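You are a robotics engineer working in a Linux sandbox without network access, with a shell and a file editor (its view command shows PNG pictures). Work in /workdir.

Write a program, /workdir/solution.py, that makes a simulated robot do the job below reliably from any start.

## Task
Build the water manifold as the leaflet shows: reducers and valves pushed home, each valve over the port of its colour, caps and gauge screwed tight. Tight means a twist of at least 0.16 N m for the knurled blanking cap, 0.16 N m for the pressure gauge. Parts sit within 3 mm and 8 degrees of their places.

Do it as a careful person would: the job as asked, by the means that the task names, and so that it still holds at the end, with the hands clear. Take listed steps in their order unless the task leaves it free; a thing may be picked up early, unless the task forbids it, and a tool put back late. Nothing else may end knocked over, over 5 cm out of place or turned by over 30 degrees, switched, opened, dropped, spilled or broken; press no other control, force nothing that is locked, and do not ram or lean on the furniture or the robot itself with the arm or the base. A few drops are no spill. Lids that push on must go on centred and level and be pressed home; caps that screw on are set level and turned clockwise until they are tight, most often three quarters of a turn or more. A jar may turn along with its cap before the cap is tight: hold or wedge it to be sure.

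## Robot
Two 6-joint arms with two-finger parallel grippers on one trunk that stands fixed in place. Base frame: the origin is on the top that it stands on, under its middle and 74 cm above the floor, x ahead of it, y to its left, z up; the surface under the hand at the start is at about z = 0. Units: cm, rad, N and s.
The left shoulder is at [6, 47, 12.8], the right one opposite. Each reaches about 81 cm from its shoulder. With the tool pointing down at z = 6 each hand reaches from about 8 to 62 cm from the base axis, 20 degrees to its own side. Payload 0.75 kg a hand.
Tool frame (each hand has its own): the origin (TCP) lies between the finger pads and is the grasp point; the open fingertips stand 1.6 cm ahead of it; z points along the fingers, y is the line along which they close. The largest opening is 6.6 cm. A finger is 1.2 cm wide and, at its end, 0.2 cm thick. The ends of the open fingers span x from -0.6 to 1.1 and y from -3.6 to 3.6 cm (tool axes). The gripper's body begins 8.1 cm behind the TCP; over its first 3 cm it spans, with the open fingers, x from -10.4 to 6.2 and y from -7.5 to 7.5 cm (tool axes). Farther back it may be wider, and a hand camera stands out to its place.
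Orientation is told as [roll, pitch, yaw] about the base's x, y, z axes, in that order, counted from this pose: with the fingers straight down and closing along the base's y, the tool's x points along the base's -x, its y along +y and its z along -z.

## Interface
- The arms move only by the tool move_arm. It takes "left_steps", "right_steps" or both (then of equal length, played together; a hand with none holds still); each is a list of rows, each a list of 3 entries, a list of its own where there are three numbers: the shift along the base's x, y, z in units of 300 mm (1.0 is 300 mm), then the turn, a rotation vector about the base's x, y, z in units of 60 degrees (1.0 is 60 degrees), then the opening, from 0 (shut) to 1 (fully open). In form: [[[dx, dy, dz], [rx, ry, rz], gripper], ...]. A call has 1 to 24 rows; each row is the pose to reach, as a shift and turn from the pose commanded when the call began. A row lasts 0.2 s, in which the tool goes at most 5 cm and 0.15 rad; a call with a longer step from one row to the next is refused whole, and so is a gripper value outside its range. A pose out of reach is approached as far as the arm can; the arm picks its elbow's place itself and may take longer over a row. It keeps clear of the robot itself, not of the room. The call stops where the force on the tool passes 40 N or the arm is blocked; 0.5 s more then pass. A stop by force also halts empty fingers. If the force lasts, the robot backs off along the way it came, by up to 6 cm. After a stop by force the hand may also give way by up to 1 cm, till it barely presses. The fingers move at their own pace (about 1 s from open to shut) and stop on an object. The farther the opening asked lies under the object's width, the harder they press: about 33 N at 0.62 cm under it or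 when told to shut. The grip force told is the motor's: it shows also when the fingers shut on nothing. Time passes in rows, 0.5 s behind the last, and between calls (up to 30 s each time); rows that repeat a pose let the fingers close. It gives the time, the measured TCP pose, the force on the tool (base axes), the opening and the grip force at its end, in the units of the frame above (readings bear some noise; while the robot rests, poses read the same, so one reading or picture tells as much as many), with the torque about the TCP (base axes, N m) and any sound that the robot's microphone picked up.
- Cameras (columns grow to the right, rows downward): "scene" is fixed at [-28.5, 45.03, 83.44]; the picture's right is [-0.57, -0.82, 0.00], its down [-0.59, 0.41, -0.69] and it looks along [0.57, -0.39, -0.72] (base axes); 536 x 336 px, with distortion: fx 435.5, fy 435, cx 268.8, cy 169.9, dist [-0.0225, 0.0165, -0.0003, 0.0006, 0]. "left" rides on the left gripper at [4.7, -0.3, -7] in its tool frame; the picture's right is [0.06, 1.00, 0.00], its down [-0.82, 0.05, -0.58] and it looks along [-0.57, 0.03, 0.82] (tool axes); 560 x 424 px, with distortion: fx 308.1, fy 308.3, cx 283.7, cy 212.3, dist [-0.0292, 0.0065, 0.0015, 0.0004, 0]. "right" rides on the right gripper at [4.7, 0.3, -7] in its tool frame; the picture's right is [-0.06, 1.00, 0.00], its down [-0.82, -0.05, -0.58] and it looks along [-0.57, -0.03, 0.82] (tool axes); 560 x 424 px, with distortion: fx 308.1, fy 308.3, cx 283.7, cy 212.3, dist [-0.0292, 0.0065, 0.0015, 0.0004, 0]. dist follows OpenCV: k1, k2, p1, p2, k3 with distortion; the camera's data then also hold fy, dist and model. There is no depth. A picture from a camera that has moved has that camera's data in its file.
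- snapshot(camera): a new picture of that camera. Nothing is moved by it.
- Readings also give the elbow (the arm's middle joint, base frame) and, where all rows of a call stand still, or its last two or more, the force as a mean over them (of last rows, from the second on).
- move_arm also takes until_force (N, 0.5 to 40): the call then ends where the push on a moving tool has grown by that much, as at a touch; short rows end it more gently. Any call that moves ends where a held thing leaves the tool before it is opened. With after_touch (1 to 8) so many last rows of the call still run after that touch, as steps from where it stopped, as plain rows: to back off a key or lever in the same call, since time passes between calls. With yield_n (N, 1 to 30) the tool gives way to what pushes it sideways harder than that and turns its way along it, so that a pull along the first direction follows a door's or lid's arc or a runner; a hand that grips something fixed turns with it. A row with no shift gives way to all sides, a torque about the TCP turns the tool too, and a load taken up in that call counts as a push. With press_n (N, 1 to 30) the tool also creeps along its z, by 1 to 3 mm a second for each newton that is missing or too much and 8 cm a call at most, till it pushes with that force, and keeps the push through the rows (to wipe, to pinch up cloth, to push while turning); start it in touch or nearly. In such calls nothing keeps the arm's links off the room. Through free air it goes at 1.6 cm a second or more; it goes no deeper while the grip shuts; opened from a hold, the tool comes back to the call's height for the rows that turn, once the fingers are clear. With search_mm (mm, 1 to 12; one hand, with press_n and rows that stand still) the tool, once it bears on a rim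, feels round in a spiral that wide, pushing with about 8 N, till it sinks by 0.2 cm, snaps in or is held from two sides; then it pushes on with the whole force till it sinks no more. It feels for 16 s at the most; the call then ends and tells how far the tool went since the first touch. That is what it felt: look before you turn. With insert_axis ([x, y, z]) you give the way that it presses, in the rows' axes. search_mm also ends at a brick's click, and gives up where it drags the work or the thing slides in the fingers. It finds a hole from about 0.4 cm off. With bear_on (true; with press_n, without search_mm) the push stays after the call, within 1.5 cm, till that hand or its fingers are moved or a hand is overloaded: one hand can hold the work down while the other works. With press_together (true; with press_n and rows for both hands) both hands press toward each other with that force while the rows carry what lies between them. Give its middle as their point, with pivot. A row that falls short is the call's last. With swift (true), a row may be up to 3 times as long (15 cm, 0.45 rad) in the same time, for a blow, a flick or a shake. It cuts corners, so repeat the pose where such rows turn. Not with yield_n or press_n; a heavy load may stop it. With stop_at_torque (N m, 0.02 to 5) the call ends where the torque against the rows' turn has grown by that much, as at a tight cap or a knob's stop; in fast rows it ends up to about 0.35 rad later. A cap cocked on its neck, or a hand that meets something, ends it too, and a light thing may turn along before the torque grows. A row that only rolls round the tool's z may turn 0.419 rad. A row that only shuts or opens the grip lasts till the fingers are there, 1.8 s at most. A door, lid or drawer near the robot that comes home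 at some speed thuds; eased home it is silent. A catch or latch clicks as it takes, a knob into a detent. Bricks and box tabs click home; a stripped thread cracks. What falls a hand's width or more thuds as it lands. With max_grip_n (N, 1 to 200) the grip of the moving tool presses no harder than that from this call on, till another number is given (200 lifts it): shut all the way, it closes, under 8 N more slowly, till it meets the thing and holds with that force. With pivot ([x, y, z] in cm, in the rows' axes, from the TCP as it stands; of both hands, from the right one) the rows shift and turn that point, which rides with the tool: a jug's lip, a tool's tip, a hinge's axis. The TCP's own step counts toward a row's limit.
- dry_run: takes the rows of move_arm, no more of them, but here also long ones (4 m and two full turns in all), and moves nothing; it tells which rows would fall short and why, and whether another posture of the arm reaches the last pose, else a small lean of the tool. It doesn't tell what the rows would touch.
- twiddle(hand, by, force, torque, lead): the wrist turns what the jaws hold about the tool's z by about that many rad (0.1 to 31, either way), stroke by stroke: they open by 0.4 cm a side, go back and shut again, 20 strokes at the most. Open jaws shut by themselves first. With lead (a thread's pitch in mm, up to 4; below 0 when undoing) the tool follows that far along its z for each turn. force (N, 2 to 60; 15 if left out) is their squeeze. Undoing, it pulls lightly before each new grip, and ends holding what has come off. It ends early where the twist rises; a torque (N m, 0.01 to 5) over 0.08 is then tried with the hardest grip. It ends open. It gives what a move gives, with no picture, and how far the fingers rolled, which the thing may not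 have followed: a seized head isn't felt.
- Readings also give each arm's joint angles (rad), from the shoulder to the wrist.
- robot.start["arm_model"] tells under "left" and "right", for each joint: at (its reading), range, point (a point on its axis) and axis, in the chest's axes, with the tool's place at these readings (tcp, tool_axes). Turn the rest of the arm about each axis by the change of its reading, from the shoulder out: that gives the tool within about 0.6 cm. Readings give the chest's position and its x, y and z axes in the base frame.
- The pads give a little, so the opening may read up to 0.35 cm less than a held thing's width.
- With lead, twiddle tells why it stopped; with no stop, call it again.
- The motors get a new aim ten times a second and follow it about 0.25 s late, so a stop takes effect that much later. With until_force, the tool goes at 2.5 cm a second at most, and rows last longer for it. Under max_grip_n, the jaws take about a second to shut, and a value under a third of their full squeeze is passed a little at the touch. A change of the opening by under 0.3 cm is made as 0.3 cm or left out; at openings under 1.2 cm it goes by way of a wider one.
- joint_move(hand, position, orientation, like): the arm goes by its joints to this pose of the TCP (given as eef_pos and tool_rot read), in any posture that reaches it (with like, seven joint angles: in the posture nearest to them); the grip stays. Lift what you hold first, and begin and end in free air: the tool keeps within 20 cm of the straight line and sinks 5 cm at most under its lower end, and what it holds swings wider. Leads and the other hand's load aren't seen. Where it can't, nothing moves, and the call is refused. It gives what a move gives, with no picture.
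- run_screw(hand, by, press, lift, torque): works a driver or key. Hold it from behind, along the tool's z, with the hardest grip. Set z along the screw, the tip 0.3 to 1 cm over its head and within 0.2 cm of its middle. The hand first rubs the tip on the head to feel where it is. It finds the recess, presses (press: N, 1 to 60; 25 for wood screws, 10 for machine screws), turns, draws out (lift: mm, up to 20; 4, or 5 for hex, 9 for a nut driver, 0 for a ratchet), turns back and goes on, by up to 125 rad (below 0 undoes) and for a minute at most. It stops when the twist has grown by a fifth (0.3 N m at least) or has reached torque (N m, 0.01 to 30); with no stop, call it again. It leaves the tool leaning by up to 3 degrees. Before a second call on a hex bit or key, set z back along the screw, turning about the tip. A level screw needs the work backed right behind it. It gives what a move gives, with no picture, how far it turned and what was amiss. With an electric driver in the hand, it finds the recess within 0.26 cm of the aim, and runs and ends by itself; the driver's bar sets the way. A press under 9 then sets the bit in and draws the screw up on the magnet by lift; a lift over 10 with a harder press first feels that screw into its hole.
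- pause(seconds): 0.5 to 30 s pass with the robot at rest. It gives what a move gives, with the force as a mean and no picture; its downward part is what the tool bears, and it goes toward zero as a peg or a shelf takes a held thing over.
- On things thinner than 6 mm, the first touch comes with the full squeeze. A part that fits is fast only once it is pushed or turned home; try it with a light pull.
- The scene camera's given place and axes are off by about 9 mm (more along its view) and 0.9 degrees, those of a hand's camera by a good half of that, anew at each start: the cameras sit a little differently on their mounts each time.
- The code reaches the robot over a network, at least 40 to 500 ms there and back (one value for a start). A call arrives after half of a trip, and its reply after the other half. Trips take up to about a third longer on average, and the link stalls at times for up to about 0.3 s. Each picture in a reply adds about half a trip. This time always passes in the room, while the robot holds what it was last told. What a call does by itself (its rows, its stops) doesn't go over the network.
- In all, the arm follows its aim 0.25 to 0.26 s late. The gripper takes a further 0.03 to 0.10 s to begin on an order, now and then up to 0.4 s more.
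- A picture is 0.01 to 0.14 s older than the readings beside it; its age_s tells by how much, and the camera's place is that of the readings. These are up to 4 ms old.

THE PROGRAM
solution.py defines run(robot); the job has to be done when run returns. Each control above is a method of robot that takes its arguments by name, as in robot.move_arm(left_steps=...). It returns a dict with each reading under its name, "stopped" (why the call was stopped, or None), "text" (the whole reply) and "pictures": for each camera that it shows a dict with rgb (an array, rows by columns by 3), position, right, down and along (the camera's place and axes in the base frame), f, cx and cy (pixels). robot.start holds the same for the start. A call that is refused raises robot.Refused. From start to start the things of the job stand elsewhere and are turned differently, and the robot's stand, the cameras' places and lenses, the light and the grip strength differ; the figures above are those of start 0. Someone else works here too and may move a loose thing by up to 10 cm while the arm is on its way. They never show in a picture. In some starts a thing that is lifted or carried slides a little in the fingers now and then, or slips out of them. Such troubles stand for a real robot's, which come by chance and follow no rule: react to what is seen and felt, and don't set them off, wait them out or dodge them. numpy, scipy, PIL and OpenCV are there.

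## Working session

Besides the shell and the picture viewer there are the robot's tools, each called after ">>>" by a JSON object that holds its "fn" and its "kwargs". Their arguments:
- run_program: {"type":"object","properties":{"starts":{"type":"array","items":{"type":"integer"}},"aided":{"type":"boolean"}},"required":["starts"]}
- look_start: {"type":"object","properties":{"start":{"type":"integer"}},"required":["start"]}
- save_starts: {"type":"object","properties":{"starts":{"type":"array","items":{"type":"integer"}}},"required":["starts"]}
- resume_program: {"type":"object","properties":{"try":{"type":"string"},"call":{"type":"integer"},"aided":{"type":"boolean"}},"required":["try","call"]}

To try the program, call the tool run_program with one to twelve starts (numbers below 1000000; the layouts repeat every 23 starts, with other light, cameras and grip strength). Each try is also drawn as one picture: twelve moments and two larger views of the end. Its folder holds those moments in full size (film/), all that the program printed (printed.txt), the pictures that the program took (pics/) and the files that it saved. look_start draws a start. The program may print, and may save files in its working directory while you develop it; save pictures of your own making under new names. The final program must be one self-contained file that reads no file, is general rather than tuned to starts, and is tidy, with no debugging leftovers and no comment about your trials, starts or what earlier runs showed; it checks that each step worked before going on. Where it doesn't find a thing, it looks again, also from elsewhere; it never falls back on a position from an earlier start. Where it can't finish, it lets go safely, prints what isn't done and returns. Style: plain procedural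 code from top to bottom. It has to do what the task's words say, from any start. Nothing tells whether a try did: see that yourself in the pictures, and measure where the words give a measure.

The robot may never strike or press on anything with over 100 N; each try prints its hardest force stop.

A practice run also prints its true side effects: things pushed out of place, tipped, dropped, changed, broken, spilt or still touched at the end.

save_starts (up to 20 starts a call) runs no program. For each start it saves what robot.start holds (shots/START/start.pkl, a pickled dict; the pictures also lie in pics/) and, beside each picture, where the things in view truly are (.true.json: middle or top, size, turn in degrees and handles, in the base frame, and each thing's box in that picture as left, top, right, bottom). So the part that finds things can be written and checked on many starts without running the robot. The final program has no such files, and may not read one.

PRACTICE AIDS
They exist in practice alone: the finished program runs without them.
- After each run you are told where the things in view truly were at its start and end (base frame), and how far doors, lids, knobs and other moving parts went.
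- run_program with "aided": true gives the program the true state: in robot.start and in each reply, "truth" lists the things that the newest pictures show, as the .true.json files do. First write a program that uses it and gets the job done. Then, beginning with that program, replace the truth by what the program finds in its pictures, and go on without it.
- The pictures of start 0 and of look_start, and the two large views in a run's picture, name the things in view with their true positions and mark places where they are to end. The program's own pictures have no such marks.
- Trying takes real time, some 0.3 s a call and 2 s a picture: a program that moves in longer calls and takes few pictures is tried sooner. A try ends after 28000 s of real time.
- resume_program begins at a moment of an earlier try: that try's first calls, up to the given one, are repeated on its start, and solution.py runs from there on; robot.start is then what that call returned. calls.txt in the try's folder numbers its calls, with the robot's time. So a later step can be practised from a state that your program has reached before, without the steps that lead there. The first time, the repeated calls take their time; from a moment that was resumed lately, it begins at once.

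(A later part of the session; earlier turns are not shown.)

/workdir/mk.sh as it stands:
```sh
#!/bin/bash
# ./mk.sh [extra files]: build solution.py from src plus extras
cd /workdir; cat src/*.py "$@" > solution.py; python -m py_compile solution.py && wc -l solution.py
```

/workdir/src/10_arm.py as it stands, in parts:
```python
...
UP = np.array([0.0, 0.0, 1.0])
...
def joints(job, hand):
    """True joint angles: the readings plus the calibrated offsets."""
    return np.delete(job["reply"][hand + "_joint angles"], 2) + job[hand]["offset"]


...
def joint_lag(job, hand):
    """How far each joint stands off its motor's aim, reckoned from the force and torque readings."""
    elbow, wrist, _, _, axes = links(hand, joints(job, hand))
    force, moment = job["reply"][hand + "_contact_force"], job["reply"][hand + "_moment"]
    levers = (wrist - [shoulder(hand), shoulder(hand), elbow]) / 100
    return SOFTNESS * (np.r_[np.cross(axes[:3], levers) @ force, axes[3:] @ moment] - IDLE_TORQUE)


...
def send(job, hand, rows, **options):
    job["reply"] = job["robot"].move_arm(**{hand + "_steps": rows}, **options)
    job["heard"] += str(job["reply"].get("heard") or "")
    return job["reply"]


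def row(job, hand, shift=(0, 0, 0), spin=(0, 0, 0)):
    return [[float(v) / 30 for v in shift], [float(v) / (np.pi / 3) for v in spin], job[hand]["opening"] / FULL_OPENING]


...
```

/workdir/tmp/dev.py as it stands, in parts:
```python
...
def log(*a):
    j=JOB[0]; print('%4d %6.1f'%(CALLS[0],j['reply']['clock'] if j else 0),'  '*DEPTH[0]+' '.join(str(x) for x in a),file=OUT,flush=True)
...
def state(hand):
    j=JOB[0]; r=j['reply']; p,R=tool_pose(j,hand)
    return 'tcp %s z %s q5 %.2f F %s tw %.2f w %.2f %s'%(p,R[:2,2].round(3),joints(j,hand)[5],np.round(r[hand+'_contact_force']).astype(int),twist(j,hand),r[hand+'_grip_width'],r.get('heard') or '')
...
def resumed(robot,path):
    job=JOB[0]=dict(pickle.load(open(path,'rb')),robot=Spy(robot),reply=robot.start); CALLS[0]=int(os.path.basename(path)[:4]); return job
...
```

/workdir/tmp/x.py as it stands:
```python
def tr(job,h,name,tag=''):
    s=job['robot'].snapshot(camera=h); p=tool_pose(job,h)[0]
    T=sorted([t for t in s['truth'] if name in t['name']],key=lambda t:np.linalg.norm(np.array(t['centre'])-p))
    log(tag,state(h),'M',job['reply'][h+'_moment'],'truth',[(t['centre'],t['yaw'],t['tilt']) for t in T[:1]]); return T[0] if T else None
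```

```bash
cd /workdir && cat src/80_* src/85_* src/90_*
```

```text
# ---------------------------------------------------------------- picking, moving and handing over

SURE = 0.4


def grip(job, hand, width):
    """Shut the fingers; tells whether they met a thing of about this width."""
    return abs(set_opening(job, hand, 0) - (width - 0.12)) < 0.4


def look_at_held(job, hand):
    """Measure how the held part sits in the fingers now; returns the view, with that part masked."""
    held = job[hand]["holds"]
    if job["reply"][hand + "_grip_width"] < 0.8:
        raise RuntimeError(f"the {label(held['name'])} slipped out of the {hand} hand")
    view = look(job, hand)
    for scale in (1, 2.5):
        pose, sureness = locate(view, held["name"], chain(view["tool"], held["pose"]), view["tool"][1],
                                scale * np.array([0.3, 0.08, 0.3]), scale * np.array([1.5, 6, 2]))
        if sureness > SURE:
            held["pose"] = chain(reverse(view["tool"]), pose)
            mask_balls(view, spine(dict(held, pose=pose)))
            return view
    raise RuntimeError(f"the {label(held['name'])} isn't seen in the {hand} hand")


def withdraw(job, hand, opening, distance):
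    """Let go, and draw the hand back along its fingers."""
    relax(job, hand)
    set_opening(job, hand, opening)
    job[hand]["holds"] = None
    slide(job, hand, -distance * tool_pose(job, hand)[1][:, 2], 1.5)


def choose_grasp(job, parts, hands, to_move):
    """The best of all grasps of these parts with these hands, as (hand, part), or None."""
    options = [(best_grasp(job, hand, part, to_move, surroundings(job, part)), hand, part) for part in parts for hand in hands]
    options = [option for option in options if option[0]]
    return min(options, key=lambda option: option[0]["cost"])[1:] if options else None


def find_again(job, hand, part):
    """Look for a loose part where it was seen last; returns it as it lies now, or None."""
    view = look(job, hand)
    update_parts(job, view, part["pose"][0])
    near = [other for other in job["parts"]
            if other["name"] == part["name"] and np.linalg.norm(other["pose"][0] - part["pose"][0]) < 3]
    if not near:
        return None
    pose, sureness = locate_resting(view, near[0])
    if sureness < SURE:
        job["parts"] = [other for other in job["parts"] if other is not near[0]]
        return None
    near[0]["pose"] = pose
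    return near[0]


def pick(job, hand, part, to_move):
    """Take a loose part off the bench; False where it has been moved, or could only be dragged into the open."""
    park(job, OTHER[hand])
    grasp = best_grasp(job, hand, part, to_move, surroundings(job, part))
    for _ in range(3):
        hover = backed(grasp["pose"], HOVER)
        set_opening(job, hand, grasp["opening"])
        travel(job, hand, hover)
        part = find_again(job, hand, part)
        grasp = part and best_grasp(job, hand, part, to_move, surroundings(job, part))
        if not grasp:
            return False
        if np.linalg.norm(turn_vector(hover[1].T @ grasp["pose"][1])) < 0.2:
            break
    set_opening(job, hand, grasp["opening"])
    settle(job, hand, *backed(grasp["pose"], HOVER), 1.0)
    settle(job, hand, *backed(grasp["pose"], 2.6), 0.3)
    seen, sureness = locate_resting(look(job, hand), part)
    moved = seen[0] - part["pose"][0]
    there = sureness > SURE and np.linalg.norm(moved) < 0.7
    if not (there and settle(job, hand, grasp["pose"][0] + moved, grasp["pose"][1]) < 0.4 and grip(job, hand, grasp["width"])):
        withdraw(job, hand, grasp["opening"], HOVER)
        return False
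    if grasp["drag"]:
        away = (part["pose"][0] - on_manifold(job["manifold"], [0, 0, 0])) * [1, 0, 0]
        slide(job, hand, 3 * unit(away), 0.4)
        withdraw(job, hand, grasp["opening"], HOVER)
        find_again(job, hand, dict(part, pose=(part["pose"][0] + 3 * unit(away), part["pose"][1])))
        return False
    job["parts"] = [other for other in job["parts"] if other is not part]
    job[hand]["holds"] = dict(name=part["name"], pose=grasp["in_hand"], lay=part["pose"], opening=grasp["opening"])
    slide(job, hand, 3 * UP)
    slide(job, hand, -5 * grasp["pose"][1][:, 2], 1.5)
    look_at_held(job, hand)
    return True


def put_down(job, hand, takers):
    """Lay the held part on a free spot from which one of the takers can pick it for use."""
    held = job[hand]["holds"]
    for _ in range(3):
        world = surroundings(job, more=[seated_part(job, name, station) for name, station in STEPS])
        pose = free_place(job, hand, dict(held, pose=held["lay"]), held["pose"], held["opening"], takers, world)
        if pose is None:
            break
        travel(job, hand, backed(chain(pose, reverse(held["pose"])), HOVER))
        update_parts(job, look_at_held(job, hand), pose[0])
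        placed = dict(name=held["name"], pose=pose)
        if gap_between(spine(placed), surroundings(job)[1]) > 1.2:
            tool = chain(pose, reverse(held["pose"]))
            settle(job, hand, *backed(tool, 2), 0.5)
            settle(job, hand, *tool, 0.2, 3)
            withdraw(job, hand, held["opening"], HOVER)
            job["parts"].append(placed)
            return
    raise RuntimeError(f"no free spot for the {label(held['name'])}")


def relocate(job, parts, takers):
    """Move one of these parts to where one of the takers can pick it for use."""
    choice = choose_grasp(job, parts, SIDE, True)
    if choice is None:
        raise RuntimeError(f"the {label(parts[0]['name'])} can't be gripped where it lies")
    if pick(job, *choice, True):
        put_down(job, choice[0], takers)


def clear_the_way(job):
    """Move the parts that the hands could no longer get at once the manifold is built up."""
    stacks = [seated_part(job, name, station) for name, station in STEPS]

    def hemmed_in(part):
        grasps = [best_grasp(job, hand, part, False, surroundings(job, part, stacks)) for hand in SIDE]
        return part["name"] != "gauge" and not any(grasp and grasp["cost"] < 16 for grasp in grasps)

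    for _ in range(8):
        parts = [part for part in job["parts"] if hemmed_in(part)]
        choice = choose_grasp(job, parts, SIDE, True)
        if choice is None:
            return
        name = choice[1]["name"]
        relocate(job, [choice[1]], pickers(job, name, name) if name in COLOURS else list(SIDE))


def hand_over(job, giver):
    """Pass a reducer or valve to the other hand, which takes it end on by its upper end."""
    taker, held = OTHER[giver], job[giver]["holds"]
    name = held["name"]
    width = 2 * SHAPES[kind_of(name)][-1][2]
    pose, side = plan_hand_over(job, giver)
    travel(job, giver, pose)
    look_at_held(job, giver)
    part = chain(tool_pose(job, giver), held["pose"])
    set_opening(job, taker, width + 2.1)
    travel(job, taker, backed(taker_pose(name, part, side), 7))
    for back, spread in ((3.4, 0.4), (0, 0.2)):
        part, sureness = locate(look(job, taker), name, part, part[1], [spread] * 3, [2, 2, 3])
        if sureness < SURE:
            raise RuntimeError(f"the {taker} hand doesn't see the {label(name)} that is held out to it")
        settle(job, taker, *backed(taker_pose(name, part, side), back), 0.15 + 0.04 * back)
    if not grip(job, taker, width):
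        withdraw(job, taker, width + 2.1, 7)
        raise RuntimeError(f"the {taker} hand missed the {label(name)}")
    job[taker]["holds"] = dict(name=name, pose=chain(reverse(taker_pose(name, part, side)), part), opening=width + 2.1)
    withdraw(job, giver, job["reply"][giver + "_grip_width"] + 1.8, 7)
    park(job, giver)


def fetch(job, name, station):
    """Get a part upright into a hand that reaches the station; returns that hand."""
    hands = pickers(job, name, station)
    for _ in range(8):
        parts = [part for part in job["parts"] if part["name"] == name]
        choice = choose_grasp(job, parts, hands, False)
        if not parts:
            search(job, name)
        elif choice is None:
            relocate(job, parts, hands)
        elif pick(job, *choice, False):
            if kind_of(name) not in LYING:
                return choice[0]
            hand_over(job, choice[0])
            return OTHER[choice[0]]
    raise RuntimeError(f"the {label(name)} couldn't be picked up")


# ---------------------------------------------------------------- mounting

BOTTOM = dict(gauge=-1.6, reducer=-3.7, valve=-2.78, cap=-0.8)
STROKE = 5.5
TIGHT = 0.25  # N m; well over the 0.16 that is asked, since the readings are rough


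def upright(job, hand, foot, wound=False):
    """The tool pose that has the held part upright with its lower end at a point.

    A valve's lever points to the labels; a wound wrist has a whole stroke before it.
    """
    name, (pos, rot) = job[hand]["holds"]["name"], job[hand]["holds"]["pose"]
    kind = kind_of(name)
    own = frame(rot[:, 2] if kind in LYING else -UP, rot[:, 0] if kind == "valve" else np.array([1.0, 0, 0]))
    tool = turn_z(job["manifold"][2] + np.pi) @ own.T
    if wound:
        tool = wound_back(hand, foot + 2 * UP)
    return foot - tool @ (pos + BOTTOM[kind] * rot[:, 2]), tool


def wound_back(hand, pos):
    """The axes of an upright tool at a place, with the last joint turned back by half a stroke."""
    q = inverse(hand, pos, TOOL_DOWN)
    return forward(hand, np.r_[q[:5], SIDE[hand] * STROKE / 2])[1]


def top_part(job, station):
    return next((part for part in job["mounted"][::-1] if part["station"] == station), None)


def known_mouth(job, station):
    """The middle of the port, stud, reducer or valve that takes the next part at a station."""
    below = top_part(job, station)
    if below:
        return below["pose"][0] + SHAPES[kind_of(below["name"])][-1][1] * below["pose"][1][:, 2]
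    return on_manifold(job["manifold"], [0, STATIONS[station], STUD_TOP if station == "stud" else RING_TOP])


def locate_mounted(job, view, part, kind=None):
    below = [other for other in job["mounted"] if other["station"] == part["station"] and other is not part]
    floor = part["pose"][0][2] - 3 if below else RING_TOP * (part["name"] == "reducer")
    return locate(view, part["name"], part["pose"], np.eye(3), [0.3, 0.3, 0.15], [0.7, 0.7, 4], kind, floor)


def seen_mouth(job, view, station):
    """The mouth of a station as a view shows it, or None."""
    below = top_part(job, station)
    if below:
        (pos, rot), sureness = locate_mounted(job, view, below)
        return pos + SHAPES[kind_of(below["name"])][-1][1] * rot[:, 2] if sureness > SURE else None

    def outline(values, view):
        points, tangents, visible = manifold_outline(values, view)
        return points + values[3] * UP, tangents, visible & (np.linalg.norm((points - mouth)[:, :2], axis=1) < 13)

    mouth, start = known_mouth(job, station), np.r_[job["manifold"], 0]
    fits = [fit_outline([view], outline, start, np.array([0.3, 0.3, 0.005, 0.15]), (4, 3, 2, 2), start + [x, y, 0, 0])
            for x in (0, 0.25, -0.25) for y in (0, 0.25, -0.25)]
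    values, share, met = max(fits, key=lambda fit: fit[2])
    return on_manifold(values, [0, STATIONS[station], mouth[2] + values[3]]) if share > 0.55 and met > 30 else None


def sight_mouth(job, hand, station):
    """Look past the held part at the mouth of a station; returns where that is."""
    name, mouth = job[hand]["holds"]["name"], known_mouth(job, station)
    for aside in (3, -3, 4):
        foot = mouth + [-1, aside * SIDE[hand], 7 if name == "gauge" else 5]
        travel(job, hand, within_reach(hand, upright(job, hand, foot), mouth))
        seen = seen_mouth(job, look_at_held(job, hand), station)
        if seen is not None:
            return seen
    raise RuntimeError(f"the place for the {label(name)} isn't seen")


def enter(job, hand, station):
    """Lower the held part into or over the mouth of a station, feeling for it if need be; returns that mouth."""
    name = job[hand]["holds"]["name"]
    for _ in range(4):
        mouth = sight_mouth(job, hand, station)
        touch, rot = upright(job, hand, mouth, kind_of(name) not in LYING)
        travel(job, hand, (touch + 2.2 * UP, rot))
        settle(job, hand, touch + 0.5 * UP, rot, 0.1, 8)
        nudge(job, hand, inverse(hand, touch - 0.6 * UP, rot))
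        if tool_pose(job, hand)[0][2] > touch[2] - 0.33:
            press(job, hand, 8, 6, search_mm=4)
        sunk = touch - tool_pose(job, hand)[0]
        if sunk[2] > 0.33 and np.linalg.norm(sunk[:2]) < 0.6:
            return mouth
        relax(job, hand)
        slide(job, hand, 3 * UP)
    raise RuntimeError(f"the {label(name)} doesn't go onto its place")


def inspect(job, hand, part, kind=None):
    """Look at a mounted part from above and note its pose; tells whether it is seen at its place."""
    top = part["pose"][0] + SHAPES[kind or kind_of(part["name"])][-1][1] * UP
    set_opening(job, hand, FULL_OPENING)
    for aside in (0, 2 * SIDE[hand]):
        travel(job, hand, within_reach(hand, (top + [-1.5, aside, 6], TOOL_DOWN), top))
        pose, sureness = locate_mounted(job, look(job, hand), part, kind)
        if sureness > SURE:
            part["pose"] = pose
            return abs(pose[0][2] - SEATED[kind_of(part["name"])]) < 0.6
    return False


def plug_in(job, hand, station):
    """Set the held reducer or valve into its place and push it till it snaps home."""
    held = job[hand]["holds"]
    part = seated_part(job, held["name"], station)
    job["heard"] = ""
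    enter(job, hand, station)
    for force in (15, 25, 30):
        if "snap" not in job["heard"]:
            press(job, hand, force, 9)
    job["mounted"].append(part)
    withdraw(job, hand, held["opening"], 4)
    inspect(job, hand, part)
    if "snap" not in job["heard"]:
        push_home(job, hand, part)


def push_home(job, hand, part):
    """Push on a part's upper end with the fingers shut, harder than a grip on it could."""
    top = known_mouth(job, part["station"])
    pos, rot = top + [0.27, 0, 1.6], TOOL_DOWN
    travel(job, hand, (pos + 2.5 * UP, rot))
    set_opening(job, hand, 0)
    settle(job, hand, pos + 0.4 * UP, rot)
    press(job, hand, 30, 10)
    for _ in range(4):
        if "snap" in job["heard"] or send(job, hand, [row(job, hand, -0.3 * UP)] * 2)["stopped"]:
            break
    withdraw(job, hand, 0, 4)


def grip_again(job, hand, name, centre):
    """Open, turn the wrist back, and take hold of the cap or gauge anew."""
    width = 2 * SHAPES[name][0][2]
    pos = np.r_[centre[:2], SEATED[name] + 1.5]
    relax(job, hand)
    set_opening(job, hand, width + 1.6)
    if tool_pose(job, hand)[0][2] < pos[2] - 0.3 or np.linalg.norm(tool_pose(job, hand)[0][:2] - pos[:2]) > 0.4:
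        settle(job, hand, pos, frame(-UP, tool_pose(job, hand)[1][:, 0]), 0.25)
    roll(job, hand, SIDE[hand] * joints(job, hand)[5] - STROKE / 2, 0.4)
    settle(job, hand, pos, wound_back(hand, pos))
    if not grip(job, hand, width):
        raise RuntimeError(f"the {name} isn't where it was set down")


def stroke_left(job, hand):
    return min(STROKE / 2 + SIDE[hand] * joints(job, hand)[5], STROKE)


def steady_twist(job, hand):
    send(job, hand, [row(job, hand)] * 5)
    return twist(job, hand)


def screw_on(job, hand, station):
    """Set the held cap or gauge on its thread and turn it till it is tight."""
    name = job[hand]["holds"]["name"]
    part = seated_part(job, name, station)
    mouth = enter(job, hand, station)
    press(job, hand, 5, 5)
    for _ in range(8):
        if roll(job, hand, stroke_left(job, hand), 0.23, stop_at_torque=0.1)["stopped"]:
            break
        grip_again(job, hand, name, mouth)
    grip_again(job, hand, name, mouth)
    for _ in range(20):
        roll(job, hand, 0.05, 0.05)
        if steady_twist(job, hand) > TIGHT:
            break
    job["mounted"].append(part)
    withdraw(job, hand, 2 * SHAPES[name][0][2] + 1.6, 4)


# ---------------------------------------------------------------- the job


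def new_job(robot):
    unseen_bench = box([24.5, 0, 0], [12.5, 33, 8])
    job = dict(robot=robot, reply=robot.start, heard="", manifold=None, parts=[], mounted=[],
               scenery=STAND + [UNSEEN_LEAFLET, unseen_bench])
    for hand in SIDE:
        job[hand] = dict(offset=np.zeros(6), mount=np.zeros(6), gain=np.ones(3), holds=None, opening=FULL_OPENING)
    return job


def mount(job, name, station):
    hand = fetch(job, name, station)
    if kind_of(name) in LYING:
        plug_in(job, hand, station)
    else:
        screw_on(job, hand, station)


def run(robot):
    job = new_job(robot)
    first_survey(job)
    clear_the_way(job)
    for name, station in STEPS:
        mount(job, name, station)
    for hand in SIDE:
        park(job, hand)
```

```bash
cd /workdir && cat tmp/dev.py tmp/x.py tmp/e.py; echo ------; cat tmp/vw.py tmp/zoom.py; ls runs | tail -8; ls runs/027_start11
```

```text
# ======== development wrappers (not part of the program)
import time, pickle, traceback, inspect as _insp, os
np.set_printoptions(suppress=True,linewidth=220,precision=2)
T0=time.time(); OUT=open('out.txt','a'); DEPTH=[0]; JOB=[None]; CALLS=[0]; TRUTH=[[]]; PICS=[0]
def log(*a):
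    j=JOB[0]; print('%4d %6.1f'%(CALLS[0],j['reply']['clock'] if j else 0),'  '*DEPTH[0]+' '.join(str(x) for x in a),file=OUT,flush=True)
def brief(x):
    if isinstance(x,dict):
        if 'robot' in x: return ''
        if 'rgb' in x: return 'view'
        if 'name' in x and 'pose' in x: return x['name']+str(np.round(x['pose'][0],1))
        if 'clock' in x: return 'STOP:'+x['stopped'][:90] if x['stopped'] else 'ok'
        return '{}'
    if isinstance(x,np.ndarray): return str(np.round(x,2)) if x.size<7 else ''
    if isinstance(x,(tuple,list)): return '('+','.join(brief(v) for v in x[:4])+')'
    if isinstance(x,(float,np.floating)): return '%.3f'%x
    return str(x)[:20] if not callable(x) else ''
def state(hand):
    j=JOB[0]; r=j['reply']; p,R=tool_pose(j,hand)
    return 'tcp %s z %s q5 %.2f F %s tw %.2f w %.2f %s'%(p,R[:2,2].round(3),joints(j,hand)[5],np.round(r[hand+'_contact_force']).astype(int),twist(j,hand),r[hand+'_grip_width'],r.get('heard') or '')
def wrap(name,enter=False,st=False):
    f=globals()[name]
    def g(*a,**k):
        head=name+' '+' '.join(filter(None,[brief(x) for x in a]+['%s=%s'%(n,brief(v)) for n,v in k.items()]))
        c0=CALLS[0]
        if enter: log('>',head); DEPTH[0]+=1
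        try: r=f(*a,**k)
        except Exception as e:
            log('!!',name,repr(e)[:200]); raise
        finally:
            if enter: DEPTH[0]-=1
        if not enter: log(head,'->',brief(r),'[%d]'%(CALLS[0]-c0),state(a[1]) if st else '')
        elif r is not None: log('<',name,brief(r))
        return r
    globals()[name]=g
class Spy:
    def __init__(s,robot): s.r=robot; s.start=robot.start
    def __getattr__(s,n):
        f=getattr(s.r,n)
        def g(**k):
            r=f(**k); CALLS[0]+=1
            if n=='snapshot': PICS[0]+=1; TRUTH[0]=r.get('truth',[])
            if r.get('stopped') or r.get('heard'): log('   reply:',r.get('stopped'),r.get('heard'))
            return r
        return g
_look=look; VIEWS=[]
def look(job,hand):
    v=_look(job,hand); os.makedirs('views',exist_ok=True); tag='%04d'%CALLS[0]; v['tag']=tag
    keep={k:x for k,x in v.items() if k not in('rgb','masks','fingers')}; keep['rgb']=cv2.imencode('.png',np.clip(v['rgb'][:,:,::-1],0,255).astype(np.uint8))[1]; keep['truth']=TRUTH[0]; keep['fits']=[]
    v['keep']=keep; pickle.dump(keep,open('views/'+tag+'.pkl','wb'))
    return v
_locate=locate
def locate(view,name,pose,axes,shift,tilt,kind=None,floor=-9.0):
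    r=_locate(view,name,pose,axes,shift,tilt,kind,floor); p=r[0]
    if 'keep' in view:
        view['keep']['fits'].append(dict(args=(name,pose,axes,shift,tilt,kind,floor),result=r,fingers=cv2.imencode('.png',view['fingers'])[1])); pickle.dump(view['keep'],open('views/'+view['tag']+'.pkl','wb'))
    T=sorted([t for t in TRUTH[0] if label(name) in t['name']],key=lambda t:np.linalg.norm(np.array(t['centre'])-p[0]))[:1]
    c=p[0]+(.63*p[1][:,0] if name in COLOURS else 0)
    log('locate',name,kind or '','sure %.2f'%r[1],'at',p[0],'moved',(p[0]-pose[0])@axes,np.degrees(turn_vector(p[1]@pose[1].T)@axes).round(1),'tilt %.1f yaw %.1f'%(np.degrees(np.arccos(p[1][2,2])),np.degrees(np.arctan2(p[1][1,0],p[1][0,0]))),*['| err %s tilt %s yaw %s'%(c-t['centre'],t['tilt'],t['yaw']) for t in T])
    return r
_nudge=nudge
def nudge(job,hand,goal):
    _nudge(job,hand,goal)
    if _insp.stack()[1].function!='settle': log('nudge',forward(hand,goal)[0],state(hand))
_seen=seen_mouth
def seen_mouth(job,view,station):
    r=_seen(job,view,station); log('mouth',station,r,None if r is None else r-known_mouth(job,station)); return r
def checkpoint(job):
    os.makedirs('ck',exist_ok=True); pickle.dump({k:v for k,v in job.items() if k not in('robot','reply')},open('ck/%04d.pkl'%CALLS[0],'wb'))
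for n in 'first_survey search clear_the_way relocate pick put_down hand_over fetch enter plug_in push_home screw_on grip_again inspect withdraw mount'.split(): wrap(n,True)
for n in 'settle press roll grip steady_twist'.split(): wrap(n,False,True)
for n in 'calibrate choose_grasp free_place plan_hand_over'.split(): wrap(n)
def ckwrap(name):
    f=globals()[name]
    def g(job,*a,**k): checkpoint(job); return f(job,*a,**k)
    globals()[name]=g
for n in 'mount plug_in screw_on hand_over clear_the_way'.split(): ckwrap(n)
_stock=take_stock
def take_stock(job,views):
    _stock(job,views); log('stock',job['manifold'],len(views),' '.join('%s(%.0f,%.0f)%.2f'%(p['name'][:3],*p['pose'][0][:2],p['score']) for p in job['parts']))
    for h in SIDE: log('  ',h,np.degrees(job[h]['offset']),job[h]['mount'][:3],np.degrees(job[h]['mount'][3:]))
_new=new_job
def new_job(robot):
    JOB[0]=_new(robot); return JOB[0]
def resumed(robot,path):
    job=JOB[0]=dict(pickle.load(open(path,'rb')),robot=Spy(robot),reply=robot.start); CALLS[0]=int(os.path.basename(path)[:4]); return job
_run=run
def run(robot):
    try: _run(Spy(robot))
    except Exception: log(traceback.format_exc()); print(traceback.format_exc()[-300:])
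    log('end real %d pics %d'%(time.time()-T0,PICS[0]))
def tr(job,h,name,tag=''):
    s=job['robot'].snapshot(camera=h); p=tool_pose(job,h)[0]
    T=sorted([t for t in s['truth'] if name in t['name']],key=lambda t:np.linalg.norm(np.array(t['centre'])-p))
    log(tag,state(h),'M',job['reply'][h+'_moment'],'truth',[(t['centre'],t['yaw'],t['tilt']) for t in T[:1]]); return T[0] if T else None
def run(robot):
    job=resumed(robot,'/workdir/runs/023_start11/ck/0079.pkl'); h='right'
    try:
        screw_on(job,h,'stud'); tr(job,h,'gauge')
        for name,station in [('reducer','green'),('green','green'),('cap','green')]: mount(job,name,station)
    except Exception: log(traceback.format_exc())
------
from off import *
def getview(run,tag):
    k=pickle.load(open(glob.glob(f'/workdir/runs/{run}/views/{int(tag):04d}.pkl')[0],'rb')); v=dict(k); v['rgb']=cv2.imdecode(k['rgb'],1)[:,:,::-1].astype(np.float32)+.5; v['masks']=colour_masks(v['rgb']); mask_fingers(v); return v
def getjob(run,call):
    f=[f for f in sorted(glob.glob(f'/workdir/runs/{run}/ck/*.pkl')) if int(f[-8:-4])<=int(call)][-1]; return pickle.load(open(f,'rb'))
def drawfits(v,k=2,job=None,mask=False):
    im=cv2.resize(img(v),None,fx=k,fy=k,interpolation=cv2.INTER_CUBIC)
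    for f in v['fits']:
        name=f['args'][0]; kind=f['args'][5] or kind_of(name); P,T,vis=part_outline(kind,*f['result'][0],v); dots(im,project(v,P[vis]),k=k,r=14)
    if job: P,T,vis=manifold_outline(job['manifold'],v); dots(im,project(v,P[vis]),(255,255,0),k=k,r=14)
    if mask: cv2.drawContours(im,cv2.findContours(cv2.resize(v['fingers'],None,fx=k,fy=k),cv2.RETR_LIST,cv2.CHAIN_APPROX_NONE)[0],-1,(0,255,0),1)
    return im
if __name__=='__main__':
    ims=[];L=[]
    for a in sys.argv[2:]:
        run,tags=a.split(':')
        for t in tags.split(','): v=getview(run,t); ims.append(drawfits(v,2,getjob(run,t),True)); L.append(run[4:]+':'+t)
    n=int(sys.argv[1]); sheet(ims,'a.png',n,1400/1120/n,L)
from vw import *
def zoom(run,t,i=0,half=100,k=3.5):
    v=getview(run,t); f=v['fits'][i]; im=drawfits(dict(v,fits=[f]),k); c=(project(v,f['result'][0][0])*k); return cv2.getRectSubPix(im,(int(2*half*k),int(2*half*k)),(float(c[0]),float(c[1])))
if __name__=='__main__':
    ims=[];L=[]
    for a in sys.argv[3:]:
        run,tags=a.split(':')
        for t in tags.split(','):
            t,i=(t.split('.')+['0'])[:2]; half=int(sys.argv[2]); ims.append(zoom(run,t,int(i),half,1400/int(sys.argv[1])/2/half)); L.append(run[9:]+':'+t)
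    sheet(ims,'a.png',int(sys.argv[1]),1,L)
022_start5
022_start6
022_start8
023_start11
024_start11
025_start11
026_start11
027_start11
calls.txt
ck
film
film.png
out.txt
pics
printed.txt
solution.py
views
```

```bash
cd /workdir && cut -c1-230 runs/027_start11/out.txt | tail -130; head -5 runs/027_start11/calls.txt; tail -5 runs/027_start11/calls.txt
```

```text
 110  295.5     roll right -5.491 0.400 -> ok [1] tcp [ 22.73 -19.8    8.08] z [ 0. -0.] q5 -2.75 F [ 2  2 -2] tw -0.05 w 6.57 
 110  295.5     settle right [ 22.67 -19.78   8.1 ] -> 0.067 [0] tcp [ 22.73 -19.8    8.08] z [ 0. -0.] q5 -2.75 F [ 2  2 -2] tw -0.05 w 6.57 
 111  297.2     grip right 5.000 -> True [1] tcp [ 22.57 -19.75   8.08] z [ 0. -0.] q5 -2.75 F [-1  0  0] tw -0.04 w 4.86 
 112  297.2      reply: stopped in row 14 (right hand): the torque grew by the amount asked; the commanded pose is now the measured one None
 112  302.0   roll right 5.500 0.230 stop_at_torque=0.100 -> STOP:stopped in row 14 (right hand): the torque grew by the amount asked; the commanded pose is [1] tcp [ 22.6  -19.69   8.08] z [ 0.   -0.01] q5 0.17 F [0 3 0] tw -0.33
 112  302.0   > grip_again right gauge [ 22.67 -19.78   6.25]
 115  306.5     roll right -2.917 0.400 -> ok [1] tcp [ 22.68 -19.62   8.09] z [ 0.01 -0.01] q5 -2.74 F [4 8 0] tw 0.01 w 6.57 
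 120  312.3     settle right [ 22.67 -19.78   8.1 ] -> 0.068 [5] tcp [ 22.66 -19.72   8.13] z [ 0. -0.] q5 -2.75 F [ 3  4 -5] tw -0.06 w 6.57 
 121  314.3     grip right 5.000 -> True [1] tcp [ 22.66 -19.64   8.18] z [0.01 0.  ] q5 -2.75 F [ 2  4 -3] tw -0.03 w 4.80 
 122  315.2   roll right 0.050 0.050 -> ok [1] tcp [ 22.62 -19.7    8.13] z [ 0. -0.] q5 -2.73 F [5 9 0] tw 0.22 w 4.80 
 123  316.9   steady_twist right -> 0.222 [1] tcp [ 22.65 -19.66   8.19] z [0.01 0.  ] q5 -2.73 F [5 8 0] tw 0.22 w 4.80 
 124  317.8   roll right 0.050 0.050 -> ok [1] tcp [ 22.65 -19.66   8.19] z [0.01 0.  ] q5 -2.69 F [4 7 0] tw 0.23 w 4.80 
 125  319.5   steady_twist right -> 0.203 [1] tcp [ 22.65 -19.66   8.19] z [0.01 0.  ] q5 -2.69 F [4 7 0] tw 0.20 w 4.80 
 126  320.4   roll right 0.050 0.050 -> ok [1] tcp [ 22.65 -19.66   8.19] z [0.01 0.  ] q5 -2.64 F [ 0  0 -4] tw 0.29 w 4.80 
 127  322.1   steady_twist right -> 0.340 [1] tcp [ 22.65 -19.66   8.19] z [0.01 0.  ] q5 -2.64 F [ 1  0 -4] tw 0.34 w 4.80 
 127  322.1   > withdraw right 6.600 4
 130  326.4     settle right [ 22.66 -19.72  12.14] 1.500 3 -> 0.181 [1] tcp [ 22.8  -19.63  12.25] z [0.01 0.  ] q5 -2.63 F [ 1  2 -8] tw 0.01 w 6.60 
 131  326.4  tcp [ 22.8  -19.63  12.25] z [0.01 0.  ] q5 -2.63 F [ 1  2 -8] tw 0.01 w 6.60  M [0.24, -0.07, 0.01] truth [([23.0, -20.0, 6.6], -115.0, 0)]
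 131  326.4 > mount reducer green
 131  326.4   > fetch reducer green
 131  326.4     choose_grasp (reducer[35.2 -3.8  1.1],reducer[34.8 20.2  1.1],reducer[28.8 23.4  1.1],reducer[ 3.  13.4  1.1]) (right,left) False -> (left,reducer[28.8 23.4  1.1]) [0] 
 131  326.4     > pick left reducer[28.8 23.4  1.1] False
 136  340.7       locate reducer  sure 0.85 at [28.57 23.61  1.07] moved [ 0.46  0.05 -0.03] [-0. -0. -2.] tilt 90.0 yaw -159.5 | err [-0.43  0.21 -0.03] tilt 90 yaw 111.0
 137  343.0       settle left [29.21 21.92 11.22] 1.000 -> 0.320 [0] tcp [29.35 21.89 11.37] z [ 0.01 -0.01] q5 -0.35 F [0 1 3] tw -0.01 w 3.81 
 138  345.3       settle left [29.21 21.92  4.82] 0.300 -> 0.290 [1] tcp [28.95 22.03  4.65] z [-0.    0.01] q5 -0.38 F [ 1 -1  5] tw 0.08 w 3.81 
 139  345.3       locate reducer  sure 0.74 at [28.58 23.54  1.02] moved [-0.06  0.02 -0.05] [ 0.  -0.   0.1] tilt 89.9 yaw -159.4 | err [-0.42  0.14 -0.08] tilt 90 yaw 111.0
 141  348.9       settle left [29.21 21.86  2.17] -> 0.099 [2] tcp [29.2  21.92  2.04] z [ 0. -0.] q5 -0.39 F [ 4 -4  1] tw 0.05 w 3.81 
 142  350.7       grip left 2.200 -> True [1] tcp [29.17 21.95  2.04] z [-0. -0.] q5 -0.39 F [0 2 1] tw 0.07 w 2.04 
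 143  352.5       settle left [29.17 21.95  5.04] 1.000 3 -> 0.100 [1] tcp [29.17 21.87  5.14] z [0.   0.01] q5 -0.38 F [ 1 -1 -8] tw 0.00 w 2.04 
 144  354.6       settle left [29.17 21.87 10.14] 1.500 3 -> 0.131 [1] tcp [29.12 21.89  9.94] z [0.   0.01] q5 -0.39 F [ 1 -1 -7] tw 0.01 w 2.04 
 145  354.6       locate reducer  sure 0.74 at [28.61 23.51  9.08] moved [-0.1  -0.01 -0.28] [0.  1.  0.1] tilt 88.7 yaw -160.0 | err [-0.39  0.21 -0.02] tilt 90 yaw 18.0
 145  354.6     < pick True
 145  354.6     > hand_over left
 145  354.6       plan_hand_over left -> (([30.77  1.66 23.45],),1) [0] 
 148  362.5       locate reducer  sure 0.79 at [30.04  0.08 24.11] moved [ 0.03 -0.01 -0.09] [-0.   1.1 -0.3] tilt 44.3 yaw -24.9 | err [-0.16  0.08  0.11] tilt 46 yaw 73.0
 152  372.0       locate reducer  sure 0.69 at [29.87 -0.24 24.49] moved [-0.05  0.1   0.56] [ 1.4 -2.  -0. ] tilt 45.8 yaw -26.1 | err [-0.33 -0.24  0.39] tilt 46 yaw 73.0
 153  374.7       settle right [27.81 -3.94 28.6 ] 0.286 -> 0.129 [1] tcp [27.8  -3.93 28.39] z [0.32 0.64] q5 -1.61 F [ 1 -1  5] tw -0.03 w 3.60 
 154  374.7       locate reducer  sure 0.69 at [29.88 -0.07 24.33] moved [-0.07  0.   -0.23] [ 0.2  0.1 -0. ] tilt 45.9 yaw -26.0 | err [-0.42 -0.07  0.23] tilt 46 yaw 73.0
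 155  377.4       settle right [28.94 -1.6  26.07] 0.150 -> 0.129 [1] tcp [28.95 -1.73 26.11] z [0.33 0.64] q5 -1.58 F [ -5 -11  -3] tw -0.08 w 3.60 
 156  378.8       grip right 1.460 -> True [1] tcp [29.   -1.66 26.2 ] z [0.33 0.64] q5 -1.58 F [-1 -2  2] tw -0.03 w 1.35 
 156  378.8       > withdraw left 3.840 7
 159  384.4         settle left [32.84  6.09 28.73] 1.500 3 -> 0.156 [1] tcp [32.93  6.   28.89] z [-0.29 -0.63] q5 1.83 F [ 2 -2 -5] tw -0.03 w 3.84 
 160  388.2   < fetch right
 160  388.2   > plug_in right green
 160  388.2     > enter right green
 163  395.1       locate reducer  sure 0.78 at [21.97 -1.76 16.88] moved [-0.2  -0.    0.31] [-0.4 -0.9 -0. ] tilt 2.2 yaw 179.8 | err [-0.43  0.34  0.18] tilt 2 yaw -84.0
 163  395.1       mouth green [22.73  1.25  7.36] [-0.    0.03  0.04]
 172  407.7       settle right [22.72  1.27 14.37] 0.100 8 -> 0.576 [8] tcp [22.66  1.49 15.26] z [-0.01  0.02] q5 1.24 F [ 3 14  0] tw 0.01 w 1.35 
 173  409.0       nudge [22.72  1.27 13.27] tcp [22.59  1.21 13.43] z [-0.01 -0.  ] q5 1.23 F [0 2 5] tw -0.03 w 1.35 
 173  409.0     < enter [22.73  1.25  7.36]
 174  411.6     press right 15 9 -> ok [1] tcp [22.62  1.3  11.7 ] z [-0.01  0.01] q5 1.23 F [ 0  1 17] tw -0.04 w 1.35 
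 175  411.6        reply: None snap
 175  414.1     press right 25 9 -> ok [1] tcp [22.65  1.32 11.19] z [-0.01  0.02] q5 1.23 F [-3 -5 27] tw -0.09 w 1.35 snap
 175  414.1     > withdraw right 3.560 4
 176  414.1          reply: None pop
 178  418.8       settle right [23.16  1.86 16.68] 1.500 3 -> 0.198 [1] tcp [23.16  2.05 16.58] z [0.01 0.07] q5 1.23 F [-1  2 -6] tw 0.00 w 3.60 
 178  418.8     > inspect right reducer[22.7  1.2  8.7]
 181  421.2       locate reducer  sure 0.00 at [22.63  1.23  9.  ] moved [-0.1   0.02  0.3 ] [0.1 0.4 0.3] tilt 0.4 yaw -179.8 | err [-0.37  0.23  0.2 ] tilt 0 yaw -78.0
 183  423.4       locate reducer  sure 0.00 at [22.68  1.25  8.81] moved [-0.05  0.03  0.11] [-0.7  0.8  0.1] tilt 1.1 yaw 180.0 | err [-0.32  0.25  0.01] tilt 0 yaw -78.0
 183  423.4     < inspect False
 183  423.4 > mount green green
 183  423.4   > fetch green green
 183  423.4     choose_grasp (green[  7.8 -10.4   1.4]) (right,left) False -> (right,green[  7.8 -10.4   1.4]) [0] 
 183  423.4     > pick right green[  7.8 -10.4   1.4] False
 188  439.8       locate green  sure 0.74 at [  8.   -10.57   1.31] moved [ 0.03  0.01 -0.04] [-0.   0.1  0.9] tilt 90.1 yaw 165.9 | err [-0.29  0.28 -0.04] tilt 90 yaw 165.0
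 189  442.3       settle right [  7.24 -11.    11.11] 1.000 -> 0.421 [0] tcp [  7.   -10.82  11.61] z [-0.    0.02] q5 -2.92 F [1 0 3] tw 0.01 w 5.70 
 190  444.9       settle right [  7.24 -11.     4.71] 0.300 -> 0.253 [1] tcp [  7.2  -11.23   4.59] z [-0. -0.] q5 -2.93 F [-1  2  5] tw -0.11 w 5.70 
 191  444.9       locate green  sure 0.66 at [  8.02 -10.55   1.33] moved [ 0.02 -0.01  0.03] [-3.9  0.1 -0.2] tilt 90.3 yaw 165.8 | err [-0.27  0.3  -0.05] tilt 90 yaw 165.0
 192  447.5       settle right [  7.25 -10.98   2.14] -> 0.114 [1] tcp [  7.3  -10.88   2.2 ] z [ 0. -0.] q5 -2.93 F [-1  2  5] tw -0.06 w 5.70 
 193  449.3       grip right 4.100 -> True [1] tcp [  7.35 -10.92   2.16] z [ 0.01 -0.  ] q5 -2.92 F [-1 -8  4] tw -0.04 w 3.99 
 194  451.1       settle right [  7.35 -10.92   5.16] 1.000 3 -> 0.134 [1] tcp [  7.32 -11.05   5.19] z [ 0. -0.] q5 -2.93 F [ 1  2 -9] tw 0.07 w 3.99 
 195  453.2       settle right [  7.32 -11.05  10.19] 1.500 3 -> 0.099 [1] tcp [  7.4  -11.    10.24] z [0.01 0.  ] q5 -2.93 F [ 0  6 -4] tw 0.00 w 3.99 
 196  453.2       locate green  sure 0.66 at [  8.29 -10.71   9.48] moved [-0.1   0.09  0.01] [-2.8 -1.   0.3] tilt 90.9 yaw 165.9 | err [-0.2   0.24  0.  ] tilt 90 yaw 165.0
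 196  453.2     < pick True
 196  453.2     > hand_over right
 196  453.2       plan_hand_over right -> (([29.74 -1.16 24.2 ],),1) [0] 
 200  467.6       locate green  sure 0.64 at [30.15 -0.22 24.41] moved [-0.  0. -0.] [-0.   0.1 -0.1] tilt 45.0 yaw -166.5 | err [-0.25  0.34 -0.02] tilt 44 yaw -84.0
 203  473.0       locate green  sure 0.59 at [30.45 -0.45 24.09] moved [-0.18  0.01 -0.43] [-1.3 -0.3  1.3] tilt 43.7 yaw -165.7 | err [-0.05 -0.   -0.33] tilt 44 yaw -84.0
 204  476.0       settle left [28.75  3.38 28.53] 0.286 -> 0.153 [1] tcp [28.89  3.3  28.48] z [ 0.3  -0.63] q5 1.23 F [-5  9 -4] tw 0.06 w 4.65 
 205  476.0       locate green  sure 0.61 at [30.52 -0.48 24.06] moved [-0.05  0.01 -0.06] [-0.1 -0.   3. ] tilt 43.6 yaw -163.5 | err [ 0.02 -0.06 -0.44] tilt 44 yaw -84.0
 206  479.2       settle left [29.85  1.23 26.04] 0.150 -> 0.120 [1] tcp [29.96  1.21 26.01] z [ 0.3  -0.62] q5 1.29 F [-6 10 -5] tw -0.04 w 4.65 
 207  480.5       grip left 2.550 -> True [1] tcp [29.97  1.21 26.07] z [ 0.31 -0.62] q5 1.31 F [-1  2  2] tw 0.03 w 2.55 
 207  480.5       > withdraw right 5.790 7
 210  485.7         settle right [31.93 -5.91 29.6 ] 1.500 3 -> 0.255 [1] tcp [32.16 -5.81 29.6 ] z [-0.29  0.66] q5 1.82 F [ 2  1 -6] tw 0.04 w 5.79 
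 211  489.6   < fetch left
 211  489.6   > plug_in left green
 211  489.6     > enter left green
 213  492.1       locate green  sure 0.56 at [21.79  4.37 20.91] moved [ 0.15 -0.01 -0.02] [-0.3  3.3  2.3] tilt 2.8 yaw 177.5 | err [-0.04  0.09 -0.36] tilt 2 yaw -92.0
 213  492.1       locate reducer  sure 0.00 at [22.69  1.17  8.85] moved [-0.04 -0.05  0.15] [-0.6  0.1  0. ] tilt 0.6 yaw 179.9 | err [-0.31  0.17  0.05] tilt 0 yaw -78.0
 213  492.1       mouth green None None
 215  495.3       locate green  sure 0.56 at [21.57 -1.79 21.4 ] moved [ 0.03  0.01 -0.09] [ 0.6 -0.7 -0.3] tilt 2.4 yaw 179.6 | err [ 0.04  0.11 -0.22] tilt 4 yaw -90.0
 215  495.3       locate reducer  sure 0.00 at [22.79  1.16  8.71] moved [ 0.06 -0.06  0.01] [-0.4  0.9  0. ] tilt 1.0 yaw 179.9 | err [-0.21  0.16 -0.09] tilt 0 yaw -78.0
 215  495.3       mouth green None None
 217  498.8       locate green  sure 0.57 at [21.92  5.1  21.18] moved [ 0.    0.   -0.02] [ 0.1 -0.3 -0. ] tilt 1.5 yaw -179.5 | err [-0.01  0.1  -0.23] tilt 3 yaw -89.0
 217  498.8       locate reducer  sure 0.00 at [22.69  1.15  8.71] moved [-0.04 -0.07  0.01] [-0.8  1.   0.1] tilt 1.3 yaw 180.0 | err [-0.31  0.15 -0.09] tilt 0 yaw -78.0
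 217  498.8       mouth green None None
 217  498.8       !! enter RuntimeError("the place for the green valve isn't seen")
 217  498.8     !! plug_in RuntimeError("the place for the green valve isn't seen")
 217  498.8   !! mount RuntimeError("the place for the green valve isn't seen")
 217  498.8 Traceback (most recent call last):
  File "solution.py", line 1615, in run
    for name,station in [('reducer','green'),('green','green'),('cap','green')]: mount(job,name,station)
                                                                                 ~~~~~^^^^^^^^^^^^^^^^^^
  File "solution.py", line 1590, in g
    def g(job,*a,**k): checkpoint(job); return f(job,*a,**k)
                                               ~^^^^^^^^^^^^
  File "solution.py", line 1542, in g
    try: r=f(*a,**k)
           ~^^^^^^^^
  File "solution.py", line 1501, in mount
    plug_in(job, hand, station)
    ~~~~~~~^^^^^^^^^^^^^^^^^^^^
  File "solution.py", line 1590, in g
    def g(job,*a,**k): checkpoint(job); return f(job,*a,**k)
                                               ~^^^^^^^^^^^^
  File "solution.py", line 1542, in g
    try: r=f(*a,**k)
           ~^^^^^^^^
  File "solution.py", line 1419, in plug_in
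    enter(job, hand, station)
    ~~~~~^^^^^^^^^^^^^^^^^^^^
  File "solution.py", line 1542, in g
    try: r=f(*a,**k)
           ~^^^^^^^^
  File "solution.py", line 1386, in enter
    mouth = sight_mouth(job, hand, station)
  File "solution.py", line 1379, in sight_mouth
    raise RuntimeError(f"the place for the {label(name)} isn't seen")
RuntimeError: the place for the green valve isn't seen

1 2.1 s move_arm
2 5.2 s move_arm
3 6.3 s move_arm
4 8.1 s move_arm
5 8.3 s snapshot
213 492.4 s snapshot
214 495.3 s move_arm
215 495.6 s snapshot
216 498.8 s move_arm
217 499.0 s snapshot
```

```bash
cd /workdir && ls runs/027_start11/ck && cat > tmp/e.py <<'EOF'
def run(robot):
    job=resumed(robot,'/workdir/runs/027_start11/ck/0160.pkl'); h='right'; job[h]['opening']=0; CALLS[0]=175
    def st(tag):
        r=job['reply']; log(tag,state(h),'M',r[h+'_moment'],'q',np.degrees(joints(job,h)).round(2),'lag',np.degrees(joint_lag(job,h)).round(2))
    try:
        st('start')
        for k in range(2):
            send(job,h,[row(job,h)]*4); st('still')
        for k in range(10):
            send(job,h,[row(job,h,0.2*UP)]*4); st('up .2')
        tr(job,h,'reducer')
    except Exception: log(traceback.format_exc())
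EOF
./mk.sh tmp/dev.py tmp/x.py tmp/e.py
```

```text
0068.pkl
0079.pkl
0131.pkl
0145.pkl
0160.pkl
0183.pkl
0196.pkl
0211.pkl
1622 solution.py
```

>>> {"fn": "resume_program", "kwargs": {"try": "027_start11", "call": 175, "aided": true}}

```text
start 11: the program ran to its end; ended at 433 s after 13 calls; force stops 0; side effects: manifold stem4 is still touched; picture: runs/028_start11/film.png
truly, at the start (base frame, cm): copper reducer middle [35.4, -4.2, 1.1], turned 135.0 degrees; blue valve middle [31.3, -24.2, 1.2], turned -140.0 degrees; knurled blanking cap middle [21.6, 22.7, 0.8], turned 161.0 degrees; copper reducer middle [3.0, 13.1, 1.1], turned 127.0 degrees; green valve middle [7.7, -10.7, 1.2], turned 165.0 degrees; knurled blanking cap middle [10.7, 6.3, 0.8], turned 122.0 degrees; copper reducer middle [35.1, 20.1, 1.1], turned 74.0 degrees; yellow valve middle [38.5, -44.4, 1.2], turned 42.0 degrees; knurled blanking cap middle [28.7, -36.3, 0.8], turned -26.0 degrees; copper reducer middle [29.0, 23.4, 1.1], turned 111.0 degrees; red valve middle [3.6, -22.3, 1.2], turned -57.0 degrees; pressure gauge middle [11.0, -1.8, 1.6], turned 64.0 degrees; leaflet middle [55.8, -14.4, 13.3], turned -84.0 degrees
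truly, at the end (base frame, cm): copper reducer middle [35.4, -4.2, 1.1], turned 135.0 degrees; blue valve middle [31.3, -24.2, 1.2], turned -140.0 degrees; knurled blanking cap middle [21.6, 22.7, 0.8], turned 161.0 degrees; copper reducer middle [3.0, 13.1, 1.1], turned 127.0 degrees; green valve middle [7.7, -10.7, 1.2], turned 165.0 degrees; knurled blanking cap middle [10.7, 6.3, 0.8], turned 122.0 degrees; copper reducer middle [35.1, 20.1, 1.1], turned 74.0 degrees; yellow valve middle [38.5, -44.4, 1.2], turned 42.0 degrees; knurled blanking cap middle [28.7, -36.3, 0.8], turned -26.0 degrees; copper reducer middle [23.0, 1.0, 8.7], turned -82.0 degrees; red valve middle [3.6, -22.3, 1.2], turned -57.0 degrees; pressure gauge middle [23.0, -20.0, 6.6], turned -115.0 degrees; leaflet middle [55.8, -14.4, 13.3], turned -84.0 degrees
```

```bash
cd /workdir && cut -c1-250 runs/028_start11/out.txt | tail -16
```

```text
 175  414.1 start tcp [22.65  1.32 11.19] z [-0.01  0.02] q5 1.23 F [-4 -6 26] tw -0.11 w 1.35 snap M [-0.56, 0.39, -0.1] q [70.71 32.   65.51  0.73 81.3  70.51] lag [ 0.23 -4.8  -2.06  0.29  0.33  0.34]
 176  415.6 still tcp [22.63  1.27 11.13] z [-0.01  0.02] q5 1.23 F [-3 -6 26] tw -0.09 w 1.35  M [-0.61, 0.39, -0.08] q [70.71 32.   65.62  0.73 81.3  70.51] lag [ 0.16 -4.75 -2.02  0.26  0.35  0.28]
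 177  417.1 still tcp [22.64  1.31 11.08] z [-0.01  0.02] q5 1.23 F [-2 -6 26] tw -0.09 w 1.35  M [-0.59, 0.33, -0.08] q [70.71 32.06 65.62  0.73 81.19 70.51] lag [ 0.02 -4.74 -2.02  0.19  0.33  0.27]
 178  418.6 up .2 tcp [22.64  1.31 11.08] z [-0.01  0.02] q5 1.23 F [-2 -2 24] tw -0.06 w 1.35  M [-0.58, 0.36, -0.05] q [70.71 32.06 65.62  0.73 81.19 70.51] lag [ 0.23 -4.3  -1.97  0.23  0.33  0.18]
 179  420.2 up .2 tcp [22.64  1.31 11.08] z [-0.01  0.02] q5 1.23 F [-4 -6 20] tw -0.11 w 1.35  M [-0.23, 0.28, -0.1] q [70.71 32.06 65.62  0.73 81.19 70.51] lag [ 0.23 -3.76 -1.54  0.3   0.15  0.32]
 180  421.7 up .2 tcp [22.64  1.31 11.08] z [-0.01  0.02] q5 1.23 F [ -5 -11  16] tw -0.07 w 1.35  M [0.05, 0.09, -0.07] q [70.71 32.06 65.62  0.73 81.19 70.51] lag [ 0.1  -3.57 -1.22  0.16 -0.01  0.22]
 181  423.2 up .2 tcp [22.64  1.32 11.14] z [-0.01  0.02] q5 1.23 F [ -5 -12  14] tw -0.06 w 1.35  M [0.08, 0.08, -0.06] q [70.71 32.06 65.51  0.73 81.3  70.51] lag [ 0.13 -3.27 -1.06  0.16 -0.02  0.18]
 182  424.8 up .2 tcp [22.65  1.33 11.13] z [-0.01  0.02] q5 1.23 F [ -5 -10  12] tw -0.03 w 1.35  M [0.15, 0.03, -0.03] q [70.71 32.17 65.33  0.73 81.48 70.51] lag [ 0.18 -2.75 -0.85  0.12 -0.07  0.09]
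 183  426.3 up .2 tcp [22.64  1.32 11.04] z [-0.01  0.02] q5 1.23 F [ -5 -10  10] tw -0.06 w 1.35  M [0.18, 0.05, -0.06] q [70.71 32.4  65.11  0.73 81.76 70.51] lag [ 0.18 -2.52 -0.75  0.17 -0.08  0.18]
 184  427.8 up .2 tcp [22.65  1.34 11.05] z [-0.01  0.01] q5 1.23 F [ -5 -13   9] tw -0.03 w 1.35  M [0.18, 0.01, -0.03] q [70.71 32.69 64.59  0.73 82.28 70.51] lag [ 0.11 -2.44 -0.6   0.11 -0.08  0.09]
 185  429.3 up .2 tcp [22.63  1.28 10.98] z [-0.01  0.01] q5 1.23 F [ -5 -12   6] tw -0.06 w 1.35  M [0.27, -0.01, -0.06] q [70.71 32.8  64.53  0.73 82.51 70.51] lag [ 0.14 -1.92 -0.4   0.13 -0.13  0.17]
 186  430.8 up .2 tcp [22.64  1.31 11.04] z [-0.01  0.01] q5 1.23 F [-4 -8  3] tw 0.03 w 1.35  M [0.29, -0.06, 0.03] q [70.71 32.8  64.42  0.73 82.57 70.51] lag [ 0.11 -1.25 -0.22  0.05 -0.15 -0.1 ]
 187  432.3 up .2 tcp [22.64  1.31 11.04] z [-0.01  0.01] q5 1.23 F [-4 -9  0] tw -0.03 w 1.35  M [0.32, -0.12, -0.03] q [70.71 32.8  64.42  0.73 82.57 70.51] lag [ 0.08 -0.81  0.02 -0.01 -0.17  0.08]
 188  432.3  tcp [22.64  1.31 11.04] z [-0.01  0.01] q5 1.23 F [-4 -9  0] tw -0.03 w 1.35  M [0.32, -0.12, -0.03] truth [([23.0, 1.0, 8.7], -82.0, 0)]
```

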